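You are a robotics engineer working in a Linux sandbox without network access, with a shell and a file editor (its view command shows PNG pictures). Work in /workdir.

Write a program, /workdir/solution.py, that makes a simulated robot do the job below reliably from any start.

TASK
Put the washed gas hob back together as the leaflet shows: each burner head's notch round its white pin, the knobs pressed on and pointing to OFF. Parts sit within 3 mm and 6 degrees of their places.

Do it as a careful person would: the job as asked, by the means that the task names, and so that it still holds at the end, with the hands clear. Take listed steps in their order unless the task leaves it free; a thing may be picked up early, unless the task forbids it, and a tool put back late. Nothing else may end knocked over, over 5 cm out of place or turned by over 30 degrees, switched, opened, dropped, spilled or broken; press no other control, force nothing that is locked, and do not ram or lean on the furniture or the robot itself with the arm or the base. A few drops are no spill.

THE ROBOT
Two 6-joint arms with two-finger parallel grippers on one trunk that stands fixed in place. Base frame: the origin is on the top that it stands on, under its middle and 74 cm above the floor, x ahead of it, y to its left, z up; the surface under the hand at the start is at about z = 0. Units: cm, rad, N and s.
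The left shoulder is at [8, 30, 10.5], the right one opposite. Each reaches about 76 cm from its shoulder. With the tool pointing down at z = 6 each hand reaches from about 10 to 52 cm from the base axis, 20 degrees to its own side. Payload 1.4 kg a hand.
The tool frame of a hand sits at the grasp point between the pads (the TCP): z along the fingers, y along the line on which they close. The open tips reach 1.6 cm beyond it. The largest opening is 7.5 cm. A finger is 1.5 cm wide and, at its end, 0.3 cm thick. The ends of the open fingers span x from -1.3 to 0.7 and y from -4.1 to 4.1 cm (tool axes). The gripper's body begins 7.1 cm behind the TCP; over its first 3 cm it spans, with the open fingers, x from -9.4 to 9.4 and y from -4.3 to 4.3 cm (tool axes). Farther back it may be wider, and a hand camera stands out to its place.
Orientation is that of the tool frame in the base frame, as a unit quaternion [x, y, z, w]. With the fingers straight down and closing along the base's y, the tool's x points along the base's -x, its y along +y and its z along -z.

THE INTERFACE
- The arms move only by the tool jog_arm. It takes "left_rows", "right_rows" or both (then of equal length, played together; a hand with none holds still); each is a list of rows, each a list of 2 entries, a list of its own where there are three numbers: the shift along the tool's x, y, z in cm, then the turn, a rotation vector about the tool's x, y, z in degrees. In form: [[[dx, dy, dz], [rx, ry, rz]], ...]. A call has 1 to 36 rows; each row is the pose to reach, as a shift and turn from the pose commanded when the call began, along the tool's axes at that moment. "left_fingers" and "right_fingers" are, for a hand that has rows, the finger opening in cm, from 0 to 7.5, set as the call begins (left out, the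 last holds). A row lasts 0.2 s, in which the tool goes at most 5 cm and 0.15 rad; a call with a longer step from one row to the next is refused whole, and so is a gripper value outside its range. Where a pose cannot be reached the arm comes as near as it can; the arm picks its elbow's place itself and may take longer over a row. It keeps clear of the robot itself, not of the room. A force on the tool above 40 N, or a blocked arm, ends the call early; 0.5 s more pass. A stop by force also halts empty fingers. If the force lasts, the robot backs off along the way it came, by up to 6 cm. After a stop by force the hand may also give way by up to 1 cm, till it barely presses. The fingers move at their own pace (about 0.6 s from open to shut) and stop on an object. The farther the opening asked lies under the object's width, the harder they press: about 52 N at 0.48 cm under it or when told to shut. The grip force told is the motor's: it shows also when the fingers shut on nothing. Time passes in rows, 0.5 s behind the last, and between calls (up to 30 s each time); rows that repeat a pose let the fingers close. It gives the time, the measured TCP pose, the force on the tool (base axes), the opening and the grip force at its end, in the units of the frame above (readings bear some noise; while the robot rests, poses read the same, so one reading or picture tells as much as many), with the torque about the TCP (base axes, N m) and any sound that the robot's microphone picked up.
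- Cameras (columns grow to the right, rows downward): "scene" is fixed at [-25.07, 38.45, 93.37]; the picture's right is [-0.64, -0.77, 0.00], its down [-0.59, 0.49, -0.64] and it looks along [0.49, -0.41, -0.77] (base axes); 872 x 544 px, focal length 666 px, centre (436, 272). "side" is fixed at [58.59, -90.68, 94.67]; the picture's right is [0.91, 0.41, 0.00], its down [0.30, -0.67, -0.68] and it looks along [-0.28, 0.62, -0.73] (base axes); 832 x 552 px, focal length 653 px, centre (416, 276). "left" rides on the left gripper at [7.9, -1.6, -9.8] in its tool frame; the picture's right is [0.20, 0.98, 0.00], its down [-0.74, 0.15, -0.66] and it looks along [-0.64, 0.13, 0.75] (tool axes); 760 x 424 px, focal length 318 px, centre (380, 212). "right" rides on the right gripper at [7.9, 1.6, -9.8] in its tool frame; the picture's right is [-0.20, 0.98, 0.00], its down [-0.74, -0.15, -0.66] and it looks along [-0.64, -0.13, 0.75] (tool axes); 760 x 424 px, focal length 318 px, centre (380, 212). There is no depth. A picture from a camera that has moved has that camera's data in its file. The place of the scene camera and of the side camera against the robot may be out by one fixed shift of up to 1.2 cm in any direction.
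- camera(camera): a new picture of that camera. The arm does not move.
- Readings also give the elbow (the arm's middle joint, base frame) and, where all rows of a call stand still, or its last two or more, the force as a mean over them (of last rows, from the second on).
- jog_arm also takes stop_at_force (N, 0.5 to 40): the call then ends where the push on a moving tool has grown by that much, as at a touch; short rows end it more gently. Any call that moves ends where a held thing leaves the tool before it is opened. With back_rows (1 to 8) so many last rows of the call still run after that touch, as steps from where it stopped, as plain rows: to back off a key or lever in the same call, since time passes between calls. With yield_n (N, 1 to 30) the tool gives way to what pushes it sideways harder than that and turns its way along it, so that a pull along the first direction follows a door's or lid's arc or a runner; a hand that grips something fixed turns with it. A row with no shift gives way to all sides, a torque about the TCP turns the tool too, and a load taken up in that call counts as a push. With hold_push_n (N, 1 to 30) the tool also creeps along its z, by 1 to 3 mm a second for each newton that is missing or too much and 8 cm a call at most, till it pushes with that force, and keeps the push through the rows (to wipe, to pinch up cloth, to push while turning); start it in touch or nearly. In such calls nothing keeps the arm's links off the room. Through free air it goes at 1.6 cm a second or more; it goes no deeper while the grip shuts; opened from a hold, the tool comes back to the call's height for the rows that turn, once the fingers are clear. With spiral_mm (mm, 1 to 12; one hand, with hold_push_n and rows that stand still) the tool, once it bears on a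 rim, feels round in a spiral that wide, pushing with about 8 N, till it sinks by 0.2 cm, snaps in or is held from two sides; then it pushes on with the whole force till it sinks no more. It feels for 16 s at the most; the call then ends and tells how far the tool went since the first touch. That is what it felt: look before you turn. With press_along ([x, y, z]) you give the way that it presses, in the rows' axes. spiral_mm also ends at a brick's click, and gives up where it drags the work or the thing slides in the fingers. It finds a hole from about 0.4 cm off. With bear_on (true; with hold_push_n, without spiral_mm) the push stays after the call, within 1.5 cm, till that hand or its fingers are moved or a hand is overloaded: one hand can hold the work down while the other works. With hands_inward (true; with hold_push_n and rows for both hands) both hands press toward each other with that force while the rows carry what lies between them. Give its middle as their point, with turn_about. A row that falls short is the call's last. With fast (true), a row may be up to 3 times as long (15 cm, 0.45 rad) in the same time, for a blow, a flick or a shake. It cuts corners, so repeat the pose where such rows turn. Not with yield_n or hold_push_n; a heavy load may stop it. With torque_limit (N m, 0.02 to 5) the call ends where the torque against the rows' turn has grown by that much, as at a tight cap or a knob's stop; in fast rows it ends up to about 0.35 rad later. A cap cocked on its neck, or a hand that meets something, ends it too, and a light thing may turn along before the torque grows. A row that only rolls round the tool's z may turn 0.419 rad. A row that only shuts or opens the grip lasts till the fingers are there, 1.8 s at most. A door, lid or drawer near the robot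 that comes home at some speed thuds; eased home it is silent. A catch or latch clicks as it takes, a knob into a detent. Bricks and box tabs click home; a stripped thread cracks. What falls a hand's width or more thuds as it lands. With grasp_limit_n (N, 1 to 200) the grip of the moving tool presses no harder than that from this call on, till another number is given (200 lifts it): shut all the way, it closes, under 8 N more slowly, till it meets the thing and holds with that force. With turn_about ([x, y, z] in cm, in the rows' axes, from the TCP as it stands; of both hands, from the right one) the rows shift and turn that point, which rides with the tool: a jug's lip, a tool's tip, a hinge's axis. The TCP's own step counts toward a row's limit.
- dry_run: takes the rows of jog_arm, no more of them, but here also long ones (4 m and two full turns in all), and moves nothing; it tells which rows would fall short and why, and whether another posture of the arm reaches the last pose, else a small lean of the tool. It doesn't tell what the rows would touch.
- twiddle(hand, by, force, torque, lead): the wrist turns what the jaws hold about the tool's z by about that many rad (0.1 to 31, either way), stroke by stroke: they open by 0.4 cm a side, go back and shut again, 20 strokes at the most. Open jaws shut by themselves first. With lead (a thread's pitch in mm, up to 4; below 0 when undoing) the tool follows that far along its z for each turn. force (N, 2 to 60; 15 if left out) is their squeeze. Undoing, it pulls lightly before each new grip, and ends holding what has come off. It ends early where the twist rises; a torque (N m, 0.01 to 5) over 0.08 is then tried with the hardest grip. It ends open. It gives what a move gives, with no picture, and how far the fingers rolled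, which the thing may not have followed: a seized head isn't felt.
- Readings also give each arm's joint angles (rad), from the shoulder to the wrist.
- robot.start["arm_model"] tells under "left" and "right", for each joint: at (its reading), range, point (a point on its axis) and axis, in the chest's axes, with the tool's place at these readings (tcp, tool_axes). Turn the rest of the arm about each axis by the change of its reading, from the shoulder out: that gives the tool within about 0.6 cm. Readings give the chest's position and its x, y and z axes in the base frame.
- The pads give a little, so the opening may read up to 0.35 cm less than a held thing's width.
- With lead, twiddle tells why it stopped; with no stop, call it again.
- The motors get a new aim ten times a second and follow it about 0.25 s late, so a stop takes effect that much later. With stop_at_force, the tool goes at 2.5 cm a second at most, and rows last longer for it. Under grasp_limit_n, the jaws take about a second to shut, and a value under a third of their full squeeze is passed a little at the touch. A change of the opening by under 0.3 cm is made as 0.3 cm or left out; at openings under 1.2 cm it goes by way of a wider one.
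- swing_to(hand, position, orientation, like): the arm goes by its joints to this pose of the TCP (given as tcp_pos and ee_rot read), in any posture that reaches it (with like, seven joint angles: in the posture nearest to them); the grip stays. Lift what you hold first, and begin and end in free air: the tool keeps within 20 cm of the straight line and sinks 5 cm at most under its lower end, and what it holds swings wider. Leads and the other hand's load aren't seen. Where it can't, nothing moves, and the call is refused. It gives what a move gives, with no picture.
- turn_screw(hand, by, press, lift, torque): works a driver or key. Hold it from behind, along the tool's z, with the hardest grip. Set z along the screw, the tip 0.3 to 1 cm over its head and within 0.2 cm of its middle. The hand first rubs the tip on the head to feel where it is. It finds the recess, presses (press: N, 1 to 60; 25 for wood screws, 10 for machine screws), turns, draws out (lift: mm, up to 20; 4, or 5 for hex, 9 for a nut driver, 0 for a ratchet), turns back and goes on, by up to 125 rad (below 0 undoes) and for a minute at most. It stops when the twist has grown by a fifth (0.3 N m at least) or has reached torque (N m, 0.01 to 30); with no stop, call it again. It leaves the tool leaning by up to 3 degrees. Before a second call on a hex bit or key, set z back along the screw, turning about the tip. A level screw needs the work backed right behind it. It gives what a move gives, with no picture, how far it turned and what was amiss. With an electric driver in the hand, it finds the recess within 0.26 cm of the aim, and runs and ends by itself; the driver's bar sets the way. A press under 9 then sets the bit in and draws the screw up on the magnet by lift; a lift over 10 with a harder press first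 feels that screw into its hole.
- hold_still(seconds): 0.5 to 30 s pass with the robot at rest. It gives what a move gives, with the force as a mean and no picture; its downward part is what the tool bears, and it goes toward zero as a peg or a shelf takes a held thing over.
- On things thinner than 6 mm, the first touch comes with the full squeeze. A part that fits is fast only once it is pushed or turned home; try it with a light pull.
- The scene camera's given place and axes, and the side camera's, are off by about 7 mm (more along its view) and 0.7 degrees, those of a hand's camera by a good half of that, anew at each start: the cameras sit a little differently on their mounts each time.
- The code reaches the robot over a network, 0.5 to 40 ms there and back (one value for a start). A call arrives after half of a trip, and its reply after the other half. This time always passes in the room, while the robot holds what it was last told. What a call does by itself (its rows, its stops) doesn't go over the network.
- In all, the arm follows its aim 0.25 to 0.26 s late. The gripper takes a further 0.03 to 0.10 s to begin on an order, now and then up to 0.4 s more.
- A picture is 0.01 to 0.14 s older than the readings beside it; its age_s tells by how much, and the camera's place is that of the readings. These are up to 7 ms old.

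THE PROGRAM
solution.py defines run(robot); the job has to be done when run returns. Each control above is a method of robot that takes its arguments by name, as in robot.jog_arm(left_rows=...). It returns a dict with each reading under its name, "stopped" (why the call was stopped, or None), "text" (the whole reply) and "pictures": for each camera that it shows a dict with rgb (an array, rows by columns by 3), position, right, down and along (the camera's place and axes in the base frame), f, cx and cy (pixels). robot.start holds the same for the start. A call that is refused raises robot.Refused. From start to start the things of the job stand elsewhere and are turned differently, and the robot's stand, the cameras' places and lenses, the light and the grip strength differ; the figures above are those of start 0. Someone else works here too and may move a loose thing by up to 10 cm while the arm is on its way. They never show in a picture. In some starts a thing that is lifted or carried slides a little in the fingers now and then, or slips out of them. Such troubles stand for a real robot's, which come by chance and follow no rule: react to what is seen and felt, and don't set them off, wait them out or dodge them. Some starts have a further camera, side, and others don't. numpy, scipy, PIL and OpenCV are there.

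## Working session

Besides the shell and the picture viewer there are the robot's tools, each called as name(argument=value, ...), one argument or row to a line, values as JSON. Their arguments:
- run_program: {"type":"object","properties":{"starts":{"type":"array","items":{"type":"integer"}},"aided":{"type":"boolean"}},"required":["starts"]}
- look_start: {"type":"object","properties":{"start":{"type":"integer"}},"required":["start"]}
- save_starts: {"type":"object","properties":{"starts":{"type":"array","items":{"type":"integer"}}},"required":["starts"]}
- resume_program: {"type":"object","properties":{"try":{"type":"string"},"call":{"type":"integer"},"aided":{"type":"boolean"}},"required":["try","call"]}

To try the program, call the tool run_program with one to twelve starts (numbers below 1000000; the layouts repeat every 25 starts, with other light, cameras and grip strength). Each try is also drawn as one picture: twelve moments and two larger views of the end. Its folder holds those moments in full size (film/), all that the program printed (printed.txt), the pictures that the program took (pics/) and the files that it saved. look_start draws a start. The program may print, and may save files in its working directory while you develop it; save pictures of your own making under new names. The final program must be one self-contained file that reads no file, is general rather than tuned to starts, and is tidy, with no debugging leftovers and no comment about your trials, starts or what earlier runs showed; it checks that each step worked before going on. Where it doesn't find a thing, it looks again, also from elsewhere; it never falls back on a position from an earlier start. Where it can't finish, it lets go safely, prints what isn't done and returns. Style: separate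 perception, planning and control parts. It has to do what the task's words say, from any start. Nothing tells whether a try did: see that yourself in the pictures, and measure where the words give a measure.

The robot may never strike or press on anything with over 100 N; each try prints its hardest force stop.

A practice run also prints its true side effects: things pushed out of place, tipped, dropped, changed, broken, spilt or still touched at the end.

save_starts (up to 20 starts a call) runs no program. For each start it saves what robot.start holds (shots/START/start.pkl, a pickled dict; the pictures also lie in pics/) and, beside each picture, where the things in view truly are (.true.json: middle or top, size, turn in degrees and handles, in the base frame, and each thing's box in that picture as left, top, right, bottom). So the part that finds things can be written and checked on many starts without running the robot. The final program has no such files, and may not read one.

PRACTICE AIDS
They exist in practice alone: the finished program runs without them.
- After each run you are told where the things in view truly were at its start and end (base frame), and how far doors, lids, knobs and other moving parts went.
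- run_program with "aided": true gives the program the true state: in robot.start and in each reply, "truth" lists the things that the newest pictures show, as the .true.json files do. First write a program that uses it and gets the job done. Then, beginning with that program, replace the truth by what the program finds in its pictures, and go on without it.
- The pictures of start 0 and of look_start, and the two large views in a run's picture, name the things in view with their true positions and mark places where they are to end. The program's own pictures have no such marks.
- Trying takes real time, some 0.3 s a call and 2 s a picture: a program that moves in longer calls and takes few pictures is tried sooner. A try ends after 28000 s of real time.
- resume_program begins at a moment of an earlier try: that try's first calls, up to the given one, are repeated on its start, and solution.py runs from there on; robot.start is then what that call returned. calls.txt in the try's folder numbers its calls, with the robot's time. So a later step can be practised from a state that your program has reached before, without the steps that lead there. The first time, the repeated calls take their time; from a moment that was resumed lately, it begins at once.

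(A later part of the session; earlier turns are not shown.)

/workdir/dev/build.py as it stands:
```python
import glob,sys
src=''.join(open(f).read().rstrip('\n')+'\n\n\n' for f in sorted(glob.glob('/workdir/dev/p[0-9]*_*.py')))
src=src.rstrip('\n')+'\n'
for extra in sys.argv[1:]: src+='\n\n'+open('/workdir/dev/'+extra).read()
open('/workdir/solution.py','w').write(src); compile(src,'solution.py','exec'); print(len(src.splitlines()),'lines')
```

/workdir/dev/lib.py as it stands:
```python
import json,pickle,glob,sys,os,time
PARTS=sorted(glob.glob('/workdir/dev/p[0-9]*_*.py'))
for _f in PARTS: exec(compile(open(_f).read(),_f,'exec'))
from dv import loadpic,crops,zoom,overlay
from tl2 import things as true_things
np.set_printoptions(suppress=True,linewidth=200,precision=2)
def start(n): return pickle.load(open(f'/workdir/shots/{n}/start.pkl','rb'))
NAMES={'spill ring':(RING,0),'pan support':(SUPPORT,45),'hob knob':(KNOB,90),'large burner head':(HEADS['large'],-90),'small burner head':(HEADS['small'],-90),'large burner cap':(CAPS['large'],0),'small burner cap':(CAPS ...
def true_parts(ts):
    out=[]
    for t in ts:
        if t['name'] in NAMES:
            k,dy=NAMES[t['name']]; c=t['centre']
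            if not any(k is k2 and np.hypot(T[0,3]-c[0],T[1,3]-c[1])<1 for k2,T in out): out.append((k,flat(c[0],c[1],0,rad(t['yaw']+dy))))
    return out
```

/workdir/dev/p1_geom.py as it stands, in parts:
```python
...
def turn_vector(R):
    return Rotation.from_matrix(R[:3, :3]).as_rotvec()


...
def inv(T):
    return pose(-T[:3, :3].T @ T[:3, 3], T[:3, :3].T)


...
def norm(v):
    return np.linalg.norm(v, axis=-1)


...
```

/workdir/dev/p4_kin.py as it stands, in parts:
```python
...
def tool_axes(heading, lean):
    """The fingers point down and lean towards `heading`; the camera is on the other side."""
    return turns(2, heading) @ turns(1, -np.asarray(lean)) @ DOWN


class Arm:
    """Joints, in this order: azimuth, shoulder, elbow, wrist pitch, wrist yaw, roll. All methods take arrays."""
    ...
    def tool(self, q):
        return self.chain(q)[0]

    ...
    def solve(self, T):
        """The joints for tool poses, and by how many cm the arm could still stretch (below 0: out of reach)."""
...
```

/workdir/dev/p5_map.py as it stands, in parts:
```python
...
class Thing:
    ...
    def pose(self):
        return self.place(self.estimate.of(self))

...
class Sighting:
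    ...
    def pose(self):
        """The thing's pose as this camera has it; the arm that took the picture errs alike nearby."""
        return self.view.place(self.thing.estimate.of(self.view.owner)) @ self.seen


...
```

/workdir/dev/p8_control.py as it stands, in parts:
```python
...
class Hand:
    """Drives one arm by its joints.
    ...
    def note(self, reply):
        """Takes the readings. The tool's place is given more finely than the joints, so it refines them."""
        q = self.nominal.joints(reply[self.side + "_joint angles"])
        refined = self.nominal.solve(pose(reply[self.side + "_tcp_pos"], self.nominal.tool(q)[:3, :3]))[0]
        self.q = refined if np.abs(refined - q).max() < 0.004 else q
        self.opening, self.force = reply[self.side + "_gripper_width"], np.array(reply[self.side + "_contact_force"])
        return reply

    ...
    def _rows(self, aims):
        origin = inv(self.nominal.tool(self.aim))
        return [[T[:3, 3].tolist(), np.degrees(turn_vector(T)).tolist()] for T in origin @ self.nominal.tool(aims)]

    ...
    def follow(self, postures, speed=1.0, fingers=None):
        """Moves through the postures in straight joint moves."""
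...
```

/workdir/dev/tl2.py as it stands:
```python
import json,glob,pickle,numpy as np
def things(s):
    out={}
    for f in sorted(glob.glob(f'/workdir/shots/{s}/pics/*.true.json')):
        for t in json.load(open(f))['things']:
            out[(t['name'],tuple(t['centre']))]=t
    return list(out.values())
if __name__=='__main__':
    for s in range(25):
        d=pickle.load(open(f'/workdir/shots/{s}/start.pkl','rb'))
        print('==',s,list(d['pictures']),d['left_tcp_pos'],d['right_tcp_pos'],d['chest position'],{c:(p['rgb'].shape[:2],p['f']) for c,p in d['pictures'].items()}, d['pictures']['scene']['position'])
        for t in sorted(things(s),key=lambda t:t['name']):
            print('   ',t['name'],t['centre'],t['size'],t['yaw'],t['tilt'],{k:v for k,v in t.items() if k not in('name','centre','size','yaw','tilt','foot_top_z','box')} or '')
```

View /tmp/a.png

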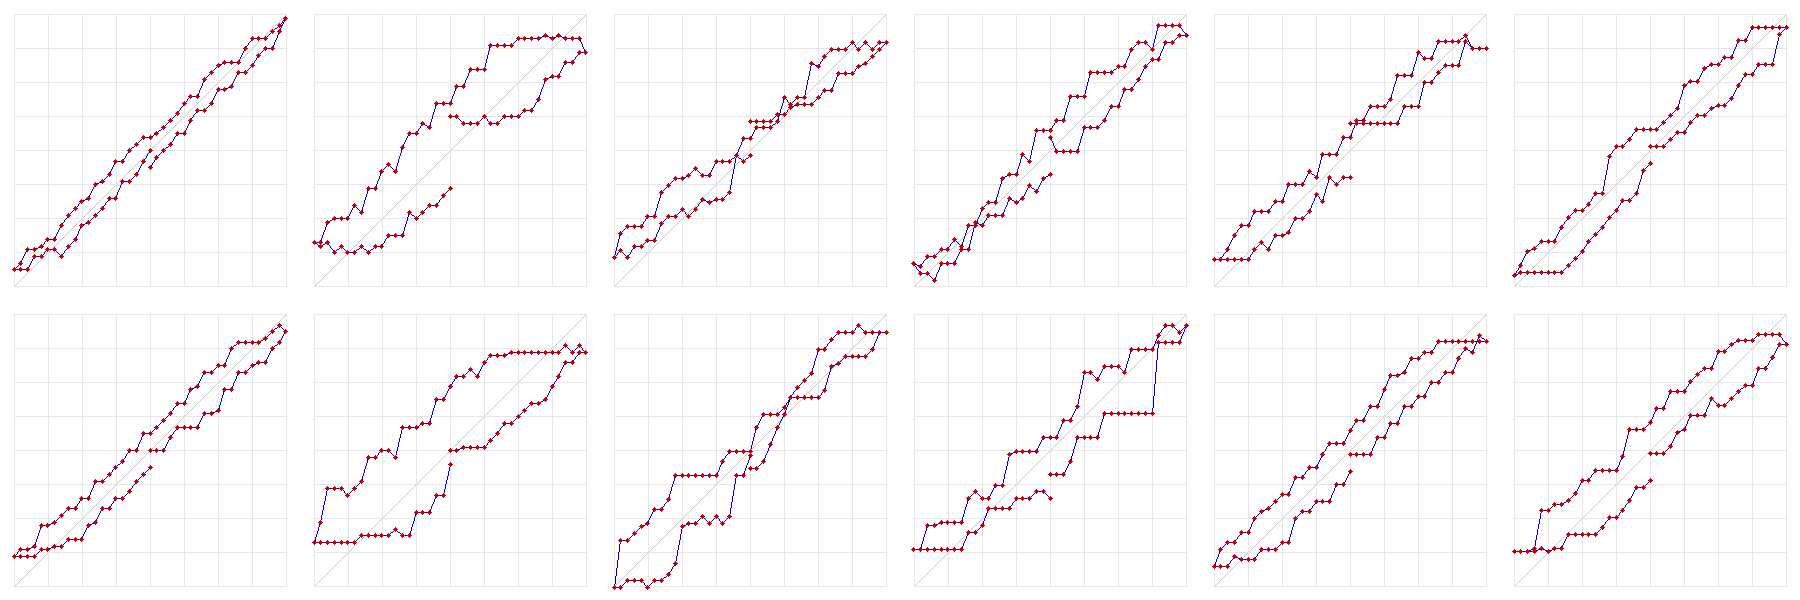

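```bash
cd /workdir/dev; cat > an3.py <<'EOF'
from lib import *
import pickle
np.set_printoptions(suppress=True,linewidth=200,precision=2)
L=pickle.load(open('/workdir/runs/009_start0/log.pkl','rb'))
A=Arm(start(0),'right')
for l in L[:4]: print(l[0],l[2]*1000,l[3],l[4]*1000,l[5],l[6])
base=L[0][1][-1]
def qq(l): return A.solve(pose(l[3],Rotation.from_quat(l[4]).as_matrix()))[0]
for tag in ('j0','j2'):
  print(tag)
  for l in [l for l in L if l[0]==tag][:44]:
    print(np.round((l[1][-1]-base)*1000).astype(int),np.round((l[2]-base)*1000).astype(int),np.round((qq(l)-base)*1000,0).astype(int),(l[3]-A.tool(l[2])[:3,3])*10,(l[3]-A.tool(l[1][-1])[:3,3])*10,l[6],'%.1f'%l[5])
for name in ('d12','d24','d12b','d8h','d16h'):
    E=np.array([(l[3]-A.tool(l[1][-1])[:3,3])*10 for l in L if l[0]==name]); print(name,'mean',E.mean(0),'sd',E.std(0))
EOF
python3 an3.py
```

```text
rest [ 286.   358.  -266.8 1344.     3.8  -21. ] [ 39.69 -20.11  14.57] [-153.  986.   10.   67.] 3.5 [ 1.5 -0.5 -0.7]
rest [ 288.   358.  -266.8 1344.     3.8  -21. ] [ 39.69 -20.1   14.58] [-153.  986.   10.   67.] 5.0 [ 1.9 -0.7 -0.2]
rest [ 288.   358.  -268.8 1344.     3.8  -21. ] [ 39.69 -20.09  14.6 ] [-153.  986.   11.   68.] 8.5 [ 2.  -0.1  0.3]
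rest [ 288.   356.  -268.8 1344.     3.8  -21. ] [ 39.69 -20.03  14.65] [-153.  986.   11.   69.] 19.1 [ 1.9  0.3 -1.2]
j0
[0 0 0 0 0 0] [  0 -11  -2  -7  -8  -4] [  0 -11  -2  -8  -8  -5] [ 0.2  -0.07  0.1 ] [ 2.14 -1.18  4.25] [-0.6 -0.8  1.7] 80.4
[2 0 0 2 0 0] [  0 -11  -2  -7  -8  -4] [  0 -11  -2  -8  -8  -5] [ 0.2  -0.07  0.1 ] [ 2.81 -1.71  4.24] [-0.2 -0.4  1.8] 81.2
[4 0 0 4 0 0] [  0 -11  -2  -7  -8  -4] [  0 -11  -2  -8  -8  -5] [ 0.2   0.03 -0.  ] [ 3.48 -2.14  4.13] [ 0.4 -0.9  1.9] 81.9
[6 0 0 6 0 0] [  4 -11  -2  -3  -8  -1] [  4 -10  -4  -1  -8  -2] [-0.02  0.13  0.1 ] [ 2.55 -1.38  4.21] [-0.2 -0.1  0.7] 82.7
[8 0 0 8 0 0] [ 7 -6 -4  4 -8  1] [ 6 -7 -2  2 -7  0] [ 0.02 -0.06 -0.14] [ 1.92 -1.3   2.8 ] [-2.5 -1.3 -2. ] 83.4
[10  0  0 10  0  0] [ 7 -6 -2  4 -3 -1] [ 7 -6 -5  5 -3 -1] [0.32 0.15 0.56] [ 2.29 -1.03  2.99] [-0.5 -1.1  0.4] 84.1
[12  0  0 12  0  0] [ 7 -6 -2  4 -3 -1] [ 7 -6 -5  5 -3 -1] [0.32 0.15 0.56] [ 2.96 -1.55  2.97] [-0.8 -0.7 -0.8] 84.9
[14  0  0 14  0  0] [ 7 -7 -2  4 -3 -1] [ 7 -6 -4  5 -3  0] [0.26 0.36 0.13] [ 3.54 -1.88  2.86] [1.2 0.1 1.4] 85.6
[16  0  0 16  0  0] [11 -6 -2 11 -3 -1] [10 -6 -2 11 -2 -1] [ 0.06 -0.09  0.03] [ 2.01 -1.99  2.44] [-1.  -0.4  0. ] 86.3
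[18  0  0 18  0  0] [11 -6 -2 11 -3 -1] [11 -6 -2 11 -2 -1] [-0.04  0.11  0.13] [ 2.59 -2.31  2.52] [-1.2  0.5 -1. ] 87.1
[20  0  0 20  0  0] [12 -7 -1 11 -3 -1] [12 -7 -1 10 -2  0] [ 0.1   0.15 -0.06] [ 3.06 -2.53  2.4 ] [ 0.5 -0.2  0.7] 87.8
[22  0  0 22  0  0] [18 -7  5 11 -5 -1] [18 -9  6  8 -5  0] [0.27 0.43 0.59] [ 2.24 -1.44  1.58] [3.3 1.2 1.8] 88.6
[24  0  0 24  0  0] [18 -7  5 11 -3 -1] [18 -8  5 10 -2  0] [0.27 0.21 0.4 ] [ 2.82 -1.85  1.36] [1.  0.2 1.8] 89.3
[26  0  0 26  0  0] [23 -7  6 11 -3 -1] [21 -8  7 11 -2 -3] [-0.11 -0.59 -0.06] [ 2.39 -1.56  0.64] [-0.7 -1.3  0.8] 90.0
[28  0  0 28  0  0] [23 -7  6 11 -3 -1] [21 -8  7 11 -2 -3] [-0.11 -0.59 -0.06] [ 3.07 -2.06  0.62] [ 2.  -0.5  0.2] 90.8
[30  0  0 30  0  0] [25 -7  8 11 -3 -1] [25 -8  8 11 -4 -1] [ 0.08 -0.23  0.42] [ 3.35 -1.67  0.59] [1.2 0.3 1.2] 91.5
[32  0  0 32  0  0] [26 -7  5 32 -3 -1] [25 -6  4 33 -1 -1] [ 0.08 -0.05 -0.  ] [-0.37 -3.07  1.07] [-4.5 -1.8 -3. ] 92.3
[34  0  0 34  0  0] [26 -7  6 32 -3 -1] [26 -6  4 33 -1 -1] [0.07 0.42 0.33] [ 0.11 -3.17  1.14] [0.3 0.6 0. ] 93.0
[36  0  0 36  0  0] [30 -7  6 32 -3 -1] [28 -8  6 32 -1 -1] [-0.   -0.29  0.23] [ 0.29 -3.06  1.02] [-1.  -0.5  0.2] 93.8
[38  0  0 38  0  0] [32 -7  6 32 -3 -1] [31 -7  6 32 -2  0] [0.01 0.06 0.03] [ 0.78 -2.56  0.79] [-0.1 -1.3  0.4] 94.5
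[40  0  0 40  0  0] [35 -7  6 37 -3 -1] [36 -7  6 37 -3 -2] [0.09 0.27 0.17] [ 0.06 -2.25  0.96] [-2.2 -2.3 -1.3] 95.2
[38  0  0 38  0  0] [37 -6  5 35 -5 -1] [36 -6  5 36 -3  0] [-0.29 -0.01  0.08] [-0.42 -1.46  0.79] [ 1.7 -0.3  0.6] 96.0
[36  0  0 36  0  0] [35 -6  5 37 -3 -1] [36 -6  5 36 -3  0] [ 0.16  0.49 -0.04] [-1.01 -0.96  0.72] [-3.3 -1.6 -2. ] 96.7
[34  0  0 34  0  0] [33 -6  5 37 -3 -1] [34 -6  5 36 -3 -1] [ 0.14  0.54 -0.04] [-1.49 -1.07  0.74] [-1.1 -1.6 -0.8] 97.5
[32  0  0 32  0  0] [32 -6  5 34 -1 -1] [31 -4  2 35 -1 -1] [ 0.55 -0.28  0.2 ] [-1.07 -1.17  0.97] [-0.9  0.9  0. ] 98.2
[30  0  0 30  0  0] [32 -6  5 30 -3 -1] [31 -5  4 30 -2  0] [ 0.22  0.12 -0.06] [-1.05 -0.27  0.69] [1.  0.8 1.6] 98.9
[28  0  0 28  0  0] [32 -6  5 30 -3 -1] [31 -5  5 29 -2 -1] [ 0.32  0.02 -0.16] [-1.63  0.14  0.62] [-0.5  0.1  0.7] 99.7
[26  0  0 26  0  0] [32 -4  3 30 -3  1] [31 -5  3 30 -4  3] [-0.03 -0.32  0.12] [-2.21  0.54  0.74] [-1.4 -0.1 -0.9] 100.4
[24  0  0 24  0  0] [30 -4  3 30 -3  1] [30 -5  5 29 -4  2] [-0.14 -0.17 -0.08] [-2.78  0.55  0.56] [-3.5 -1.  -1.9] 101.2
[22  0  0 22  0  0] [25 -4  5 23 -3  1] [26 -5  4 23 -3  2] [-0.12  0.47  0.47] [-1.66  0.46  0.58] [1.1 1.3 1.3] 101.9
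[20  0  0 20  0  0] [25 -4  3 25 -3  1] [26 -4  3 24 -3  2] [0.07 0.49 0.08] [-2.24  0.97  0.7 ] [-1.4  0.5 -0.7] 102.6
[18  0  0 18  0  0] [23 -4  3 25 -3  1] [22 -4  2 25 -2  1] [0.35 0.15 0.18] [-2.41  0.49  0.82] [-1.8 -0.1 -0.7] 103.4
[16  0  0 16  0  0] [23 -4  3 25 -3  1] [22 -4  2 25 -2  1] [0.35 0.15 0.18] [-3.09  1.01  0.84] [-3.4 -0.4 -2. ] 104.1
[14  0  0 14  0  0] [19 -4  3 21 -1  1] [20 -4  3 22 -3  2] [-0.19  0.16  0.02] [-3.06  0.82  0.66] [-0.7 -0.4 -1.1] 104.8
[12  0  0 12  0  0] [18 -2  1 23 -1  1] [17 -2  0 23 -2  2] [ 0.39 -0.31  0.28] [-3.04  0.55  0.77] [-6.  -1.9 -3.6] 105.6
[10  0  0 10  0  0] [14  1 -4 23 -1  1] [15  1 -5 24 -2  1] [-0.12  0.17  0.07] [-2.71  0.57  0.79] [-4.3 -0.8 -2.7] 106.3
[8 0 0 8 0 0] [14  0 -2 13 -3  1] [13 -1 -2 13 -3  1] [-0.02 -0.32  0.2 ] [-1.28  0.9   0.7 ] [0.2 1.  0.8] 107.1
[6 0 0 6 0 0] [11  0 -1  9 -3  1] [11  1 -2 10 -2  1] [-0.07  0.25  0.07] [-0.95  1.22  0.31] [-2.  -0.4 -0.8] 107.8
[4 0 0 4 0 0] [ 9  0 -2  9 -3  1] [ 9  1 -3 11 -2  2] [-0.26  0.47 -0.07] [-1.42  1.36  0.43] [-1.   0.1 -0.2] 108.5
[2 0 0 2 0 0] [ 7  0 -1  4 -3  3] [ 7  0 -2  4 -2  3] [0.09 0.25 0.1 ] [-0.59  1.39  0.34] [-1.3 -0.4  0.5] 109.4
[0 0 0 0 0 0] [ 5  1 -2  4 -1  1] [ 6  0 -2  4 -2  2] [-0.09  0.22  0.2 ] [-1.06  1.52  0.35] [-1.1 -0.1  0.4] 110.1
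[-2  0  0 -2  0  0] [ 5  1 -2  4 -1  1] [ 5 -1 -1  4 -2  4] [-0.29  0.02  0.3 ] [-1.93  1.86  0.46] [-0.3 -0.1  0.5] 110.9
[-4  0  0 -4  0  0] [ 0  0 -2  0 -1  3] [ 0  0 -2  0 -2  3] [-0.05 -0.04 -0.12] [-1.    1.    0.36] [0.8 0.2 1.8] 111.6
[-6  0  0 -6  0  0] [ 0  1 -2  0 -1  3] [ 0  1 -3  0 -2  3] [ 0.1  -0.15  0.22] [-1.46  1.44  0.37] [-1.7  0.6 -0.4] 112.3
j2
[0 0 0 0 0 0] [-2 -4 -6  4 -6 -1] [-2 -6 -4  3 -7  0] [-0.19  0.11  0.04] [ 0.34 -1.68  2.85] [-2.3 -1.3 -1.2] 200.7
[0 0 2 0 0 2] [ 0 -6 -6  4 -6 -1] [-1 -5 -4  3 -7  1] [ 0.01 -0.14 -0.52] [ 0.65 -1.24  3.43] [-1.6 -0.6  0.5] 201.4
[0 0 4 0 0 4] [ 0 -6 -4  4 -6 -1] [ 0 -6 -3  2 -7  0] [ 0.19  0.08 -0.13] [ 0.87 -1.11  3.82] [0.5 0.9 1.2] 202.2
[0 0 6 0 0 6] [ 0 -6  1  2 -6  1] [ 0 -5  2  3 -6  0] [-0.3   0.04 -0.3 ] [ 0.28 -1.18  2.91] [1.3 0.5 1.1] 202.9
[0 0 8 0 0 8] [ 2 -6  6  0 -5  5] [ 2 -5  6  2 -6  5] [-0.41 -0.11 -0.37] [-0.2  -0.44  2.09] [-2.5 -1.2 -1.1] 203.8
[ 0  0 10  0  0 10] [ 2 -6 10  0 -5  6] [ 1 -5  9  1 -6  6] [ 0.18 -0.22 -0.19] [ 0.01 -0.71  1.78] [-1.2 -0.5 -0.4] 204.7
[ 0  0 12  0  0 12] [-2 -6 15 -1 -5 10] [-2 -7 16 -3 -4 11] [-0.03  0.48 -0.07] [-0.17 -1.38  1.16] [-2.4 -0.6 -0.3] 205.6
[ 0  0 14  0  0 14] [ 0 -6 15 -1 -5 10] [ 0 -7 17 -3 -4 11] [-0.03  0.31 -0.07] [ 0.05 -0.84  1.64] [0.6 0.2 1.2] 206.3
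[ 0  0 16  0  0 16] [ 2 -6 15 -1 -3 10] [ 1 -5 16 -1 -4 12] [ 0.07 -0.18 -0.37] [ 0.26 -0.31  1.83] [-0.9  0.4 -0.6] 207.0
[ 0  0 18  0  0 18] [ 0 -4 15  2 -5 15] [ 1 -5 15  1 -5 13] [0.15 0.28 0.27] [ 0.38 -0.77  2.31] [-3.5 -1.2 -1.7] 207.8
[ 0  0 20  0  0 20] [ 0 -6 15  0 -5 13] [ 1 -5 15  1 -5 14] [-0.26  0.35 -0.38] [ 0.8  -0.64  2.79] [0.3 0.3 0.4] 208.5
[ 0  0 22  0  0 22] [ 0 -6 17  0 -5 13] [ 1 -5 16  0 -5 14] [0.03 0.37 0.01] [ 1.12 -0.7   3.17] [ 1.1 -0.3  1.6] 209.2
[ 0  0 24  0  0 24] [ 0 -6 24  0 -5 15] [ 1 -7 24  0 -5 15] [-0.07  0.4   0.19] [ 0.04 -0.97  2.14] [3.6 1.2 2.2] 210.0
[ 0  0 26  0  0 26] [ 0 -6 25  0 -3 17] [-1 -5 25  1 -2 18] [-0.15 -0.14 -0.16] [ 0.07 -1.13  2.02] [1.5 0.5 1.5] 210.7
[ 0  0 28  0  0 28] [-2 -6 27 -1 -3 19] [-2 -6 28 -1 -2 19] [-0.16  0.19 -0.17] [ 0.49 -1.4   2.  ] [-0.7  0.2 -0.3] 211.5
[ 0  0 30  0  0 30] [-2 -6 27 -1 -3 19] [-1 -6 28 -1 -2 20] [-0.26  0.49 -0.17] [ 0.81 -1.06  2.47] [0.3 0.2 1.4] 212.2
[ 0  0 32  0  0 32] [ 0 -6 27 -1 -3 24] [ 0 -6 28 -1 -3 22] [-0.1   0.21 -0.27] [ 1.14 -0.42  2.85] [-0.4 -0.5  0.3] 212.9
[ 0  0 34  0  0 34] [ 0 -4 27 -1 -3 24] [ 0 -3 26  1 -2 23] [-0.08  0.08  0.18] [ 1.66 -0.49  3.12] [-0.4 -0.3  1.7] 213.7
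[ 0  0 36  0  0 36] [ 2 -6 29 -1 -3 27] [ 2 -5 29 -1 -5 27] [ 0.13 -0.26 -0.29] [ 1.59 -0.15  3.3 ] [0.7 0.4 2.5] 214.4
[ 0  0 38  0  0 38] [ 2 -6 34 -1 -3 31] [ 1 -6 35 -1 -4 30] [ 0.08 -0.43 -0.1 ] [ 0.91 -0.41  2.77] [ 1.6 -1.   1.6] 215.2
[ 0  0 40  0  0 40] [ 0 -6 34 -1 -3 31] [ 0 -7 36 -2 -4 31] [-0.12 -0.07 -0.2 ] [ 1.34 -0.68  3.14] [ 0.1 -0.2  0. ] 215.9
[ 0  0 38  0  0 38] [ 2 -6 34 -1 -3 34] [ 1 -7 36 -2 -2 32] [ 0.01 -0.26 -0.2 ] [ 0.81 -0.11  2.67] [-0.9  0.   0.3] 216.7
[ 0  0 36  0  0 36] [ 2 -6 34 -1 -3 34] [ 1 -7 36 -2 -2 32] [ 0.01 -0.36 -0.2 ] [ 0.39 -0.25  2.2 ] [-1.1 -1.1 -0.5] 217.4
[ 0  0 34  0  0 34] [-2 -6 34 -1 -1 34] [-1 -7 38 -4  0 32] [-0.19  0.35 -0.5 ] [ 0.06 -0.59  1.42] [-0.6  0.   0.5] 218.1
[ 0  0 32  0  0 32] [ 0 -6 36 -1 -1 34] [-1 -7 38 -4  0 32] [ 0.41 -0.09 -0.02] [-0.36 -0.52  0.95] [0.2 0.3 0.7] 218.9
[ 0  0 30  0  0 30] [ 0 -6 34 -3 -1 32] [ 0 -7 37 -4  0 31] [-0.48  0.03 -0.47] [-0.79 -0.26  0.47] [-0.4 -0.3 -0.3] 219.6
[ 0  0 28  0  0 28] [ 0 -6 34 -3 -1 32] [ 0 -7 38 -4  0 32] [-0.58  0.03 -0.47] [-1.31 -0.3  -0.  ] [ 0.5 -0.4 -0.1] 220.3
[ 0  0 26  0  0 26] [ 0 -4 34 -1 -1 32] [ 0 -7 37 -4  0 31] [-0.09  0.15  0.16] [-1.63 -0.33 -0.48] [-2.  -0.7 -1.5] 221.1
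[ 0  0 24  0  0 24] [ 0 -4 32 -1 -1 31] [-1 -6 33 -1  0 31] [-0.2  -0.13  0.18] [-1.76 -0.57 -0.46] [-3.5 -1.2 -2. ] 221.8
[ 0  0 22  0  0 22] [ 0 -4 29  0  1 29] [ 1 -7 32 -2 -1 29] [-0.19  0.23  0.35] [-1.88  0.1  -0.03] [-2.8 -0.6 -1.7] 222.7
[ 0  0 20  0  0 20] [ 0 -4 29  0  1 29] [ 0 -5 29  0 -1 29] [-0.09 -0.17  0.35] [-2.2  -0.34 -0.51] [-1.5 -0.3 -1.4] 223.4
[ 0  0 18  0  0 18] [-2 -4 22  2  1 24] [-3 -4 21  2  1 22] [ 0.43 -0.27  0.36] [-0.92 -1.07  0.71] [1.1 0.3 1.6] 224.4
[ 0  0 16  0  0 16] [ 0 -4 20  2  1 24] [-1 -5 22  1  1 23] [-0.17 -0.16 -0.22] [-1.74 -0.21  0.13] [-2.8 -1.6 -1.6] 225.2
[ 0  0 14  0  0 14] [ 0 -4 18  2  1 22] [ 0 -3 19  3  1 23] [-0.28  0.11 -0.4 ] [-1.85  0.06 -0.06] [-4.1 -1.  -1.3] 225.9
[ 0  0 12  0  0 12] [ 2 -2 15  2  1 20] [ 2 -3 17  1 -2 21] [-0.08 -0.38  0.04] [-1.57  0.32 -0.04] [-3.2 -0.3 -2. ] 226.7
[ 0  0 10  0  0 10] [-2 -2 12  2  1 17] [-1 -3 13  0  0 18] [0.09 0.31 0.11] [-0.79 -0.31  0.28] [ 0.6  1.  -0.3] 227.6
[0 0 8 0 0 8] [ 0 -2 10  2  1 17] [ 0 -3 12  1  0 15] [-0.2  -0.18 -0.17] [-1.3  -0.04 -0.01] [-3.8 -1.5 -1.8] 228.3
[0 0 6 0 0 6] [ 0 -2 10  2  1 17] [ 0 -3 12  2  0 15] [-0.2  -0.18 -0.07] [-1.72 -0.08 -0.39] [-4.1 -1.1 -1.5] 229.1
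[0 0 4 0 0 4] [-2 -2 10 -3  1 12] [-2 -1 11 -3  0 11] [-0.13  0.05 -0.34] [-0.63 -0.41 -1.18] [-5.  -0.7 -2.9] 229.8
[0 0 2 0 0 2] [ 0 -2  6 -1  1 12] [ 1 -1  6 -1  0 12] [-0.14  0.19 -0.22] [-0.95  0.46 -0.57] [-3.7  0.  -1.7] 230.6
[0 0 0 0 0 0] [ 0  0 -1  0  1  8] [-1 -1 -1  2  2  8] [-0.5  -0.11  0.33] [-0.46  0.32  0.55] [-2.   0.1 -1.4] 231.3
[ 0  0 -2  0  0 -2] [ 0  0 -1  0  1  6] [-1 -1 -1  2  2  6] [-0.53 -0.13  0.33] [-0.87  0.19  0.06] [-3.1 -0.1 -1.5] 232.1
[ 0  0 -4  0  0 -4] [ 0  0 -1  0  1  6] [-1 -1 -1  2  2  6] [-0.43 -0.13  0.33] [-1.19  0.16 -0.43] [-2.3 -0.2 -1.9] 232.8
[ 0  0 -6  0  0 -6] [ 2  0 -1  0 -3  6] [ 2 -2 -1  1 -3  6] [-0.42 -0.07  0.63] [-1.6   0.23 -0.62] [-1.2 -0.5 -0.5] 233.5
d12 mean [ 0.12  0.24 -0.8 ] sd [0.41 0.48 0.99]
d24 mean [ 0.05  0.29 -0.71] sd [0.23 0.36 0.72]
d12b mean [-0.18  0.56 -0.87] sd [0.44 0.58 0.94]
d8h mean [ 0.33  0.21 -1.  ] sd [0.76 0.47 1.08]
d16h mean [ 0.09  0.37 -0.95] sd [0.58 0.45 0.82]
```

```bash
cd /workdir/dev; cat > x2.py <<'EOF'
import pickle,time
np.set_printoptions(suppress=True,linewidth=200,precision=2)
def run(robot):
    h=Hand(robot,'right'); A=h.nominal
    def play(aims):
        aims=np.array(aims)
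        r=robot.jog_arm(right_rows=h._rows(aims)); h.note(r); h.aim=aims[-1]
        return (np.array(r['right_tcp_pos'])-A.tool(aims[-1])[:3,3])*10
    rng=np.random.default_rng(0)
    for at in ((40,-20,15),(58,-30,14),(26,-36,13)):
        q0=A.solve(pose(at,tool_axes(0.3,0.15 if at[0]<50 else 0.5)))[0]
        h.follow([q0]); base=h.aim.copy()
        S=np.array([(1,)+s for s in itertools.product((1,-1),repeat=4)]); S=np.c_[S,np.ones(len(S))]
        d=(A.tool(base+S*h.PLAY)[:,:3,3]-A.tool(base)[:3,3])*10
        k=norm(d*[1,1,.6]).argmin(); print(at,S[k],d[k],d[0])
        for name,s,n,amp in (('A',S[0],14,1.5),('B',S[k],14,1.5),('B',S[k],14,2.2),('B',S[k],24,1.8),('B',S[k],8,1.5)):
            E=[]
            for i in range(10):
                g=base+rng.normal(size=6)*0.006
                E.append(play([g+(-1)**i*amp*(1-i/n)*h.PLAY*s for i in range(n)]+[g]))
            E=np.array(E); print('  ',name,n,amp,E.mean(0),E.std(0))
        for amp in (0.6,1,1.5,2):
            E=[play([base+(-1)**(i+j)*amp*h.PLAY*S[k] for i in range(8)]+[base]) for j in range(6)]
            print('  stop',amp,(np.mean(E[::2],0)-np.mean(E[1::2],0))/2)
EOF
python3 build.py x2.py
```

```text
1513 lines
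```

run_program(
  starts=[0,1],
  aided=true,
)

```text
start 0: the program ran to its end; ended at 732 s after 226 calls; force stops 0; side effects: none; picture: runs/010_start0/film.png
truly, at the start (base frame, cm): spill ring middle [34.0, 8.6, 0.9], turned -135.0 degrees; large burner head middle [21.4, -14.4, 1.3], turned 97.0 degrees; large burner cap middle [20.4, -22.9, 0.8], turned 177.0 degrees; pan support middle [56.7, 24.8, 3.1], turned 157.0 degrees; spill ring middle [37.2, -48.7, 0.9], turned -81.0 degrees; small burner head middle [18.8, -31.1, 1.3], turned -55.0 degrees; small burner cap middle [19.1, 19.8, 0.8], turned -8.0 degrees; pan support middle [15.1, -63.2, 3.1], turned 94.0 degrees; hob knob middle [48.7, 4.4, 1.5], turned 179.0 degrees; hob knob middle [14.9, -38.9, 1.5], turned 134.0 degrees; new spray plate middle [39.5, 50.5, 0.8], turned -90.0 degrees; hob leaflet middle [63.8, -23.9, 13.3], turned -92.0 degrees; limescaled spray plate middle [28.5, 50.5, 0.8], turned -90.0 degrees; clamping knob middle [18.5, 51.5, 0.9], turned -90.0 degrees; spray head leaflet middle [56.4, 65.5, 13.3], turned -90.0 degrees
truly, at the end (base frame, cm): spill ring middle [34.0, 8.6, 0.9], turned -135.0 degrees; large burner head middle [21.4, -14.4, 1.3], turned 97.0 degrees; large burner cap middle [20.4, -22.9, 0.8], turned 177.0 degrees; pan support middle [56.7, 24.8, 3.1], turned 157.0 degrees; spill ring middle [37.2, -48.7, 0.9], turned -81.0 degrees; small burner head middle [18.8, -31.1, 1.3], turned -55.0 degrees; small burner cap middle [19.1, 19.8, 0.8], turned -8.0 degrees; pan support middle [15.1, -63.2, 3.1], turned 94.0 degrees; hob knob middle [48.7, 4.4, 1.5], turned 179.0 degrees; hob knob middle [14.9, -38.9,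 1.5], turned 134.0 degrees; new spray plate middle [39.5, 50.5, 0.8], turned -90.0 degrees; limescaled spray plate middle [28.5, 50.5, 0.8], turned -90.0 degrees; clamping knob middle [18.5, 51.5, 0.9], turned -90.0 degrees; spray head leaflet middle [56.4, 65.5, 13.3], turned -90.0 degrees; hob leaflet middle [63.8, -23.9, 13.3], turned -92.0 degrees
(40, -20, 15) [ 1. -1.  1. -1. -1.  1.] [-1.5   1.31  2.03] [-4.79  2.38 -7.78]
   A 14 1.5 [-0.44 -0.08 -0.66] [0.32 0.39 0.76]
   B 14 1.5 [-0.1  -0.12 -0.57] [0.8  0.4  0.79]
   B 14 2.2 [-0.31 -0.19 -0.57] [0.33 0.38 0.71]
   B 24 1.8 [-0.23  0.03 -0.6 ] [0.45 0.34 0.59]
   B 8 1.5 [-0.7   0.09 -0.15] [0.99 0.75 1.57]
  stop 0.6 [0.07 0.03 0.07]
  stop 1 [-0.08 -0.08  0.15]
  stop 1.5 [-0.2  -0.1   0.07]
  stop 2 [-0.02  0.07 -0.45]
(58, -30, 14) [ 1. -1.  1. -1. -1.  1.] [-0.44  2.81  4.4 ] [ -3.39   4.89 -11.85]
   A 14 1.5 [-0.5  0.1  0.1] [0.41 0.53 1.71]
   B 14 1.5 [-0.36 -0.05 -0.34] [0.29 0.51 2.56]
   B 14 2.2 [-0.27  0.04 -0.71] [0.48 0.5  1.69]
   B 24 1.8 [-0.14  0.08 -0.16] [0.31 0.36 1.53]
   B 8 1.5 [-0.21  0.41 -0.48] [0.46 0.59 1.4 ]
  stop 0.6 [ 0.33 -0.05  0.15]
  stop 1 [-0.02  0.18 -0.37]
  stop 1.5 [ 0.02 -0.15  0.28]
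  stop 2 [-0.1  -0.42 -0.53]
(26, -36, 13) [ 1.  1. -1.  1. -1.  1.] [1.05 0.4  0.33] [-4.02  3.73 -5.52]
   A 14 1.5 [-0.37  0.11 -0.05] [0.59 0.34 0.3 ]
   B 14 1.5 [ 0.51 -0.27  0.02] [0.62 0.35 0.47]
   B 14 2.2 [ 0.29  0.16 -0.08] [0.45 0.32 0.34]
   B 24 1.8 [0.13 0.03 0.1 ] [0.43 0.19 0.38]
   B 8 1.5 [ 0.17  0.36 -0.26] [1.01 0.29 0.87]
  stop 0.6 [-0.03  0.    0.  ]
  stop 1 [ 0.1  -0.27  0.05]
  stop 1.5 [0.2  0.1  0.53]
  stop 2 [0.08 0.07 0.65]

start 1: the program ran to its end; ended at 728 s after 226 calls; force stops 0; side effects: none; picture: runs/010_start1/film.png
truly, at the start (base frame, cm): spill ring middle [41.2, 8.0, 0.9], turned -107.0 degrees; large burner head middle [8.7, -15.9, 1.3], turned 83.0 degrees; large burner cap middle [10.7, -55.3, 0.8], turned 161.0 degrees; pan support middle [41.8, 28.3, 3.1], turned -71.0 degrees; spill ring middle [56.6, -51.1, 0.9], turned 100.0 degrees; small burner head middle [17.8, -39.1, 1.3], turned 136.0 degrees; small burner cap middle [26.8, 18.0, 0.8], turned -150.0 degrees; pan support middle [38.0, -68.3, 3.1], turned 13.0 degrees; hob knob middle [17.6, -17.3, 1.5], turned 34.0 degrees; hob knob middle [22.5, -28.2, 1.5], turned 120.0 degrees; new spray plate middle [39.5, 50.5, 0.8], turned -90.0 degrees; limescaled spray plate middle [28.5, 50.5, 0.8], turned -90.0 degrees; bearing ring middle [28.5, -81.0, 0.5], turned -90.0 degrees; bearing ring middle [28.5, -88.5, 0.5], turned -90.0 degrees; thumb nut middle [36.5, -85.0, 0.9], turned -90.0 degrees; spray head leaflet middle [56.4, 65.5, 13.3], turned -90.0 degrees
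truly, at the end (base frame, cm): spill ring middle [41.2, 8.0, 0.9], turned -107.0 degrees; large burner head middle [8.7, -15.9, 1.3], turned 83.0 degrees; large burner cap middle [10.7, -55.3, 0.8], turned 161.0 degrees; pan support middle [41.8, 28.3, 3.1], turned -71.0 degrees; spill ring middle [56.6, -51.1, 0.9], turned 100.0 degrees; small burner head middle [17.8, -39.1, 1.3], turned 136.0 degrees; small burner cap middle [26.8, 18.0, 0.8], turned -150.0 degrees; pan support middle [38.0, -68.3, 3.1], turned 13.0 degrees; hob knob middle [17.6, -17.3, 1.5], turned 34.0 degrees; hob knob middle [22.5, -28.2, 1.5], turned 120.0 degrees; new spray plate middle [39.5, 50.5, 0.8], turned -90.0 degrees; limescaled spray plate middle [28.5, 50.5, 0.8], turned -90.0 degrees; spray head leaflet middle [56.4, 65.5, 13.3], turned -90.0 degrees; hob leaflet middle [63.3, -18.2, 13.3], turned -90.0 degrees
(40, -20, 15) [ 1. -1.  1. -1. -1.  1.] [-1.47  1.33  2.07] [-4.87  2.37 -7.68]
   A 14 1.5 [-0.46  0.1  -1.28] [0.43 0.43 0.46]
   B 14 1.5 [-0.7  -0.44 -0.96] [0.57 0.4  0.89]
   B 14 2.2 [-0.28 -0.22 -0.71] [0.36 0.37 0.41]
   B 24 1.8 [-0.53  0.02 -0.93] [0.34 0.24 0.61]
   B 8 1.5 [-0.44 -0.03 -0.68] [0.79 0.61 1.5 ]
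  stop 0.6 [ 0.   -0.02  0.02]
  stop 1 [-0.02  0.   -0.07]
  stop 1.5 [-0.22 -0.17 -0.1 ]
  stop 2 [ 0.1  -0.03 -0.33]
(58, -30, 14) [ 1. -1.  1. -1. -1.  1.] [-0.42  2.81  4.39] [ -3.48   4.9  -11.84]
   A 14 1.5 [-0.65 -0.03  0.4 ] [0.67 0.93 2.56]
   B 14 1.5 [-0.55 -0.12 -0.81] [0.27 0.4  2.33]
   B 14 2.2 [-0.7  -0.02  0.38] [0.52 0.27 0.99]
   B 24 1.8 [-0.46  0.01 -0.84] [0.4  0.24 1.85]
   B 8 1.5 [-0.52  0.09 -0.71] [0.28 0.44 1.37]
  stop 0.6 [ 0.18 -0.17  0.5 ]
  stop 1 [ 0.35 -0.03  1.13]
  stop 1.5 [-0.08 -0.27  1.  ]
  stop 2 [ 0.13 -0.57  0.23]
(26, -36, 13) [ 1.  1. -1.  1. -1.  1.] [1.09 0.42 0.27] [-3.85  3.7  -5.59]
   A 14 1.5 [-0.69  0.5  -0.43] [0.41 0.36 0.5 ]
   B 14 1.5 [-0.01  0.35 -0.54] [0.88 0.24 0.83]
   B 14 2.2 [ 0.03  0.39 -0.28] [0.22 0.19 0.23]
   B 24 1.8 [-0.13  0.45 -0.23] [0.27 0.18 0.22]
   B 8 1.5 [ 0.11  0.56 -0.25] [0.75 0.56 0.85]
  stop 0.6 [-0.07 -0.17  0.07]
  stop 1 [-0.02 -0.13  0.05]
  stop 1.5 [ 0.3  -0.23  0.63]
  stop 2 [ 0.12 -0.15  0.82]
```

```bash
cd /workdir/dev; cat an1.py | head -40; cat > an4.py <<'EOF'
from lib import *
import pickle
np.set_printoptions(suppress=True,linewidth=200,precision=2)
L=pickle.load(open('/workdir/runs/009_start0/log.pkl','rb'))
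A=Arm(start(0),'right')
def jac(q):
    T=A.tool(q); J=[]
    for h in 1e-5*np.eye(6):
        U=A.tool(q+h); J.append(np.r_[(U-T)[:3,3]/100,turn_vector(U[:3,:3]@T[:3,:3].T)]/1e-5)
    return np.array(J).T
X=[];Y=[]
for l in L:
    q=A.solve(pose(l[3],A.tool(l[2])[:3,:3]))[0]; d=l[1][-1]-q
    M=-np.linalg.inv(jac(q).T)[:3]
    X.append(np.c_[M*d,np.eye(3)]); Y.append(l[6])
X=np.concatenate(X);Y=np.concatenate(Y)
k,*_=np.linalg.lstsq(X,Y,rcond=None); print(k,(Y-X@k).std(),Y.std())
EOF
python3 an4.py
```

```text
from lib import *
def replay(path,side='right',n=0):
    log=pickle.load(open(path,'rb')); st=start(n); arm=Arm(st,side); cmd=None; out=[]
    def Q(r):
        q=arm.joints(r[side+'_joint angles']); return arm.solve(pose(r[side+'_tcp_pos'],arm.tool(q)[:3,:3]))[0],q
    for name,k,r in log:
        if name=='swing_to' and k['hand']==side: cmd=pose(k['position'],Rotation.from_quat(k['orientation']).as_matrix()); rows=[cmd]
        elif name=='jog_arm' and side+'_rows' in k:
            rows=[cmd@pose(a,turn(rad(b))) for a,b in k[side+'_rows']]; cmd=rows[-1]
        elif name=='hold_still': rows=[cmd]
        else: continue
        out.append((name,arm.solve(np.array(rows))[0],*Q(r),r))
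    return out
if __name__=='__main__':
    o=replay('../runs/007_start0/log.pkl'); pa,pq=o[0][1][-1],o[0][2]
    for name,rows,q,qr,r in o[6:44]:
        a=rows[-1]
        print(len(rows),'daim',' '.join('%5.0f'%x for x in (a-pa)*1000),' dq',' '.join('%5.1f'%x for x in np.clip((q-pq)*1000,-99,99)),' lag',' '.join('%5.1f'%x for x in (a-q)*1000),' ref',(q-qr)[:3]*1000); pa,pq=a,q
[ 19.23  20.81  11.2  -28.57 -18.18   6.54  -0.45  -0.18  -0.33] 1.367181218099266 1.4706899859919476
```

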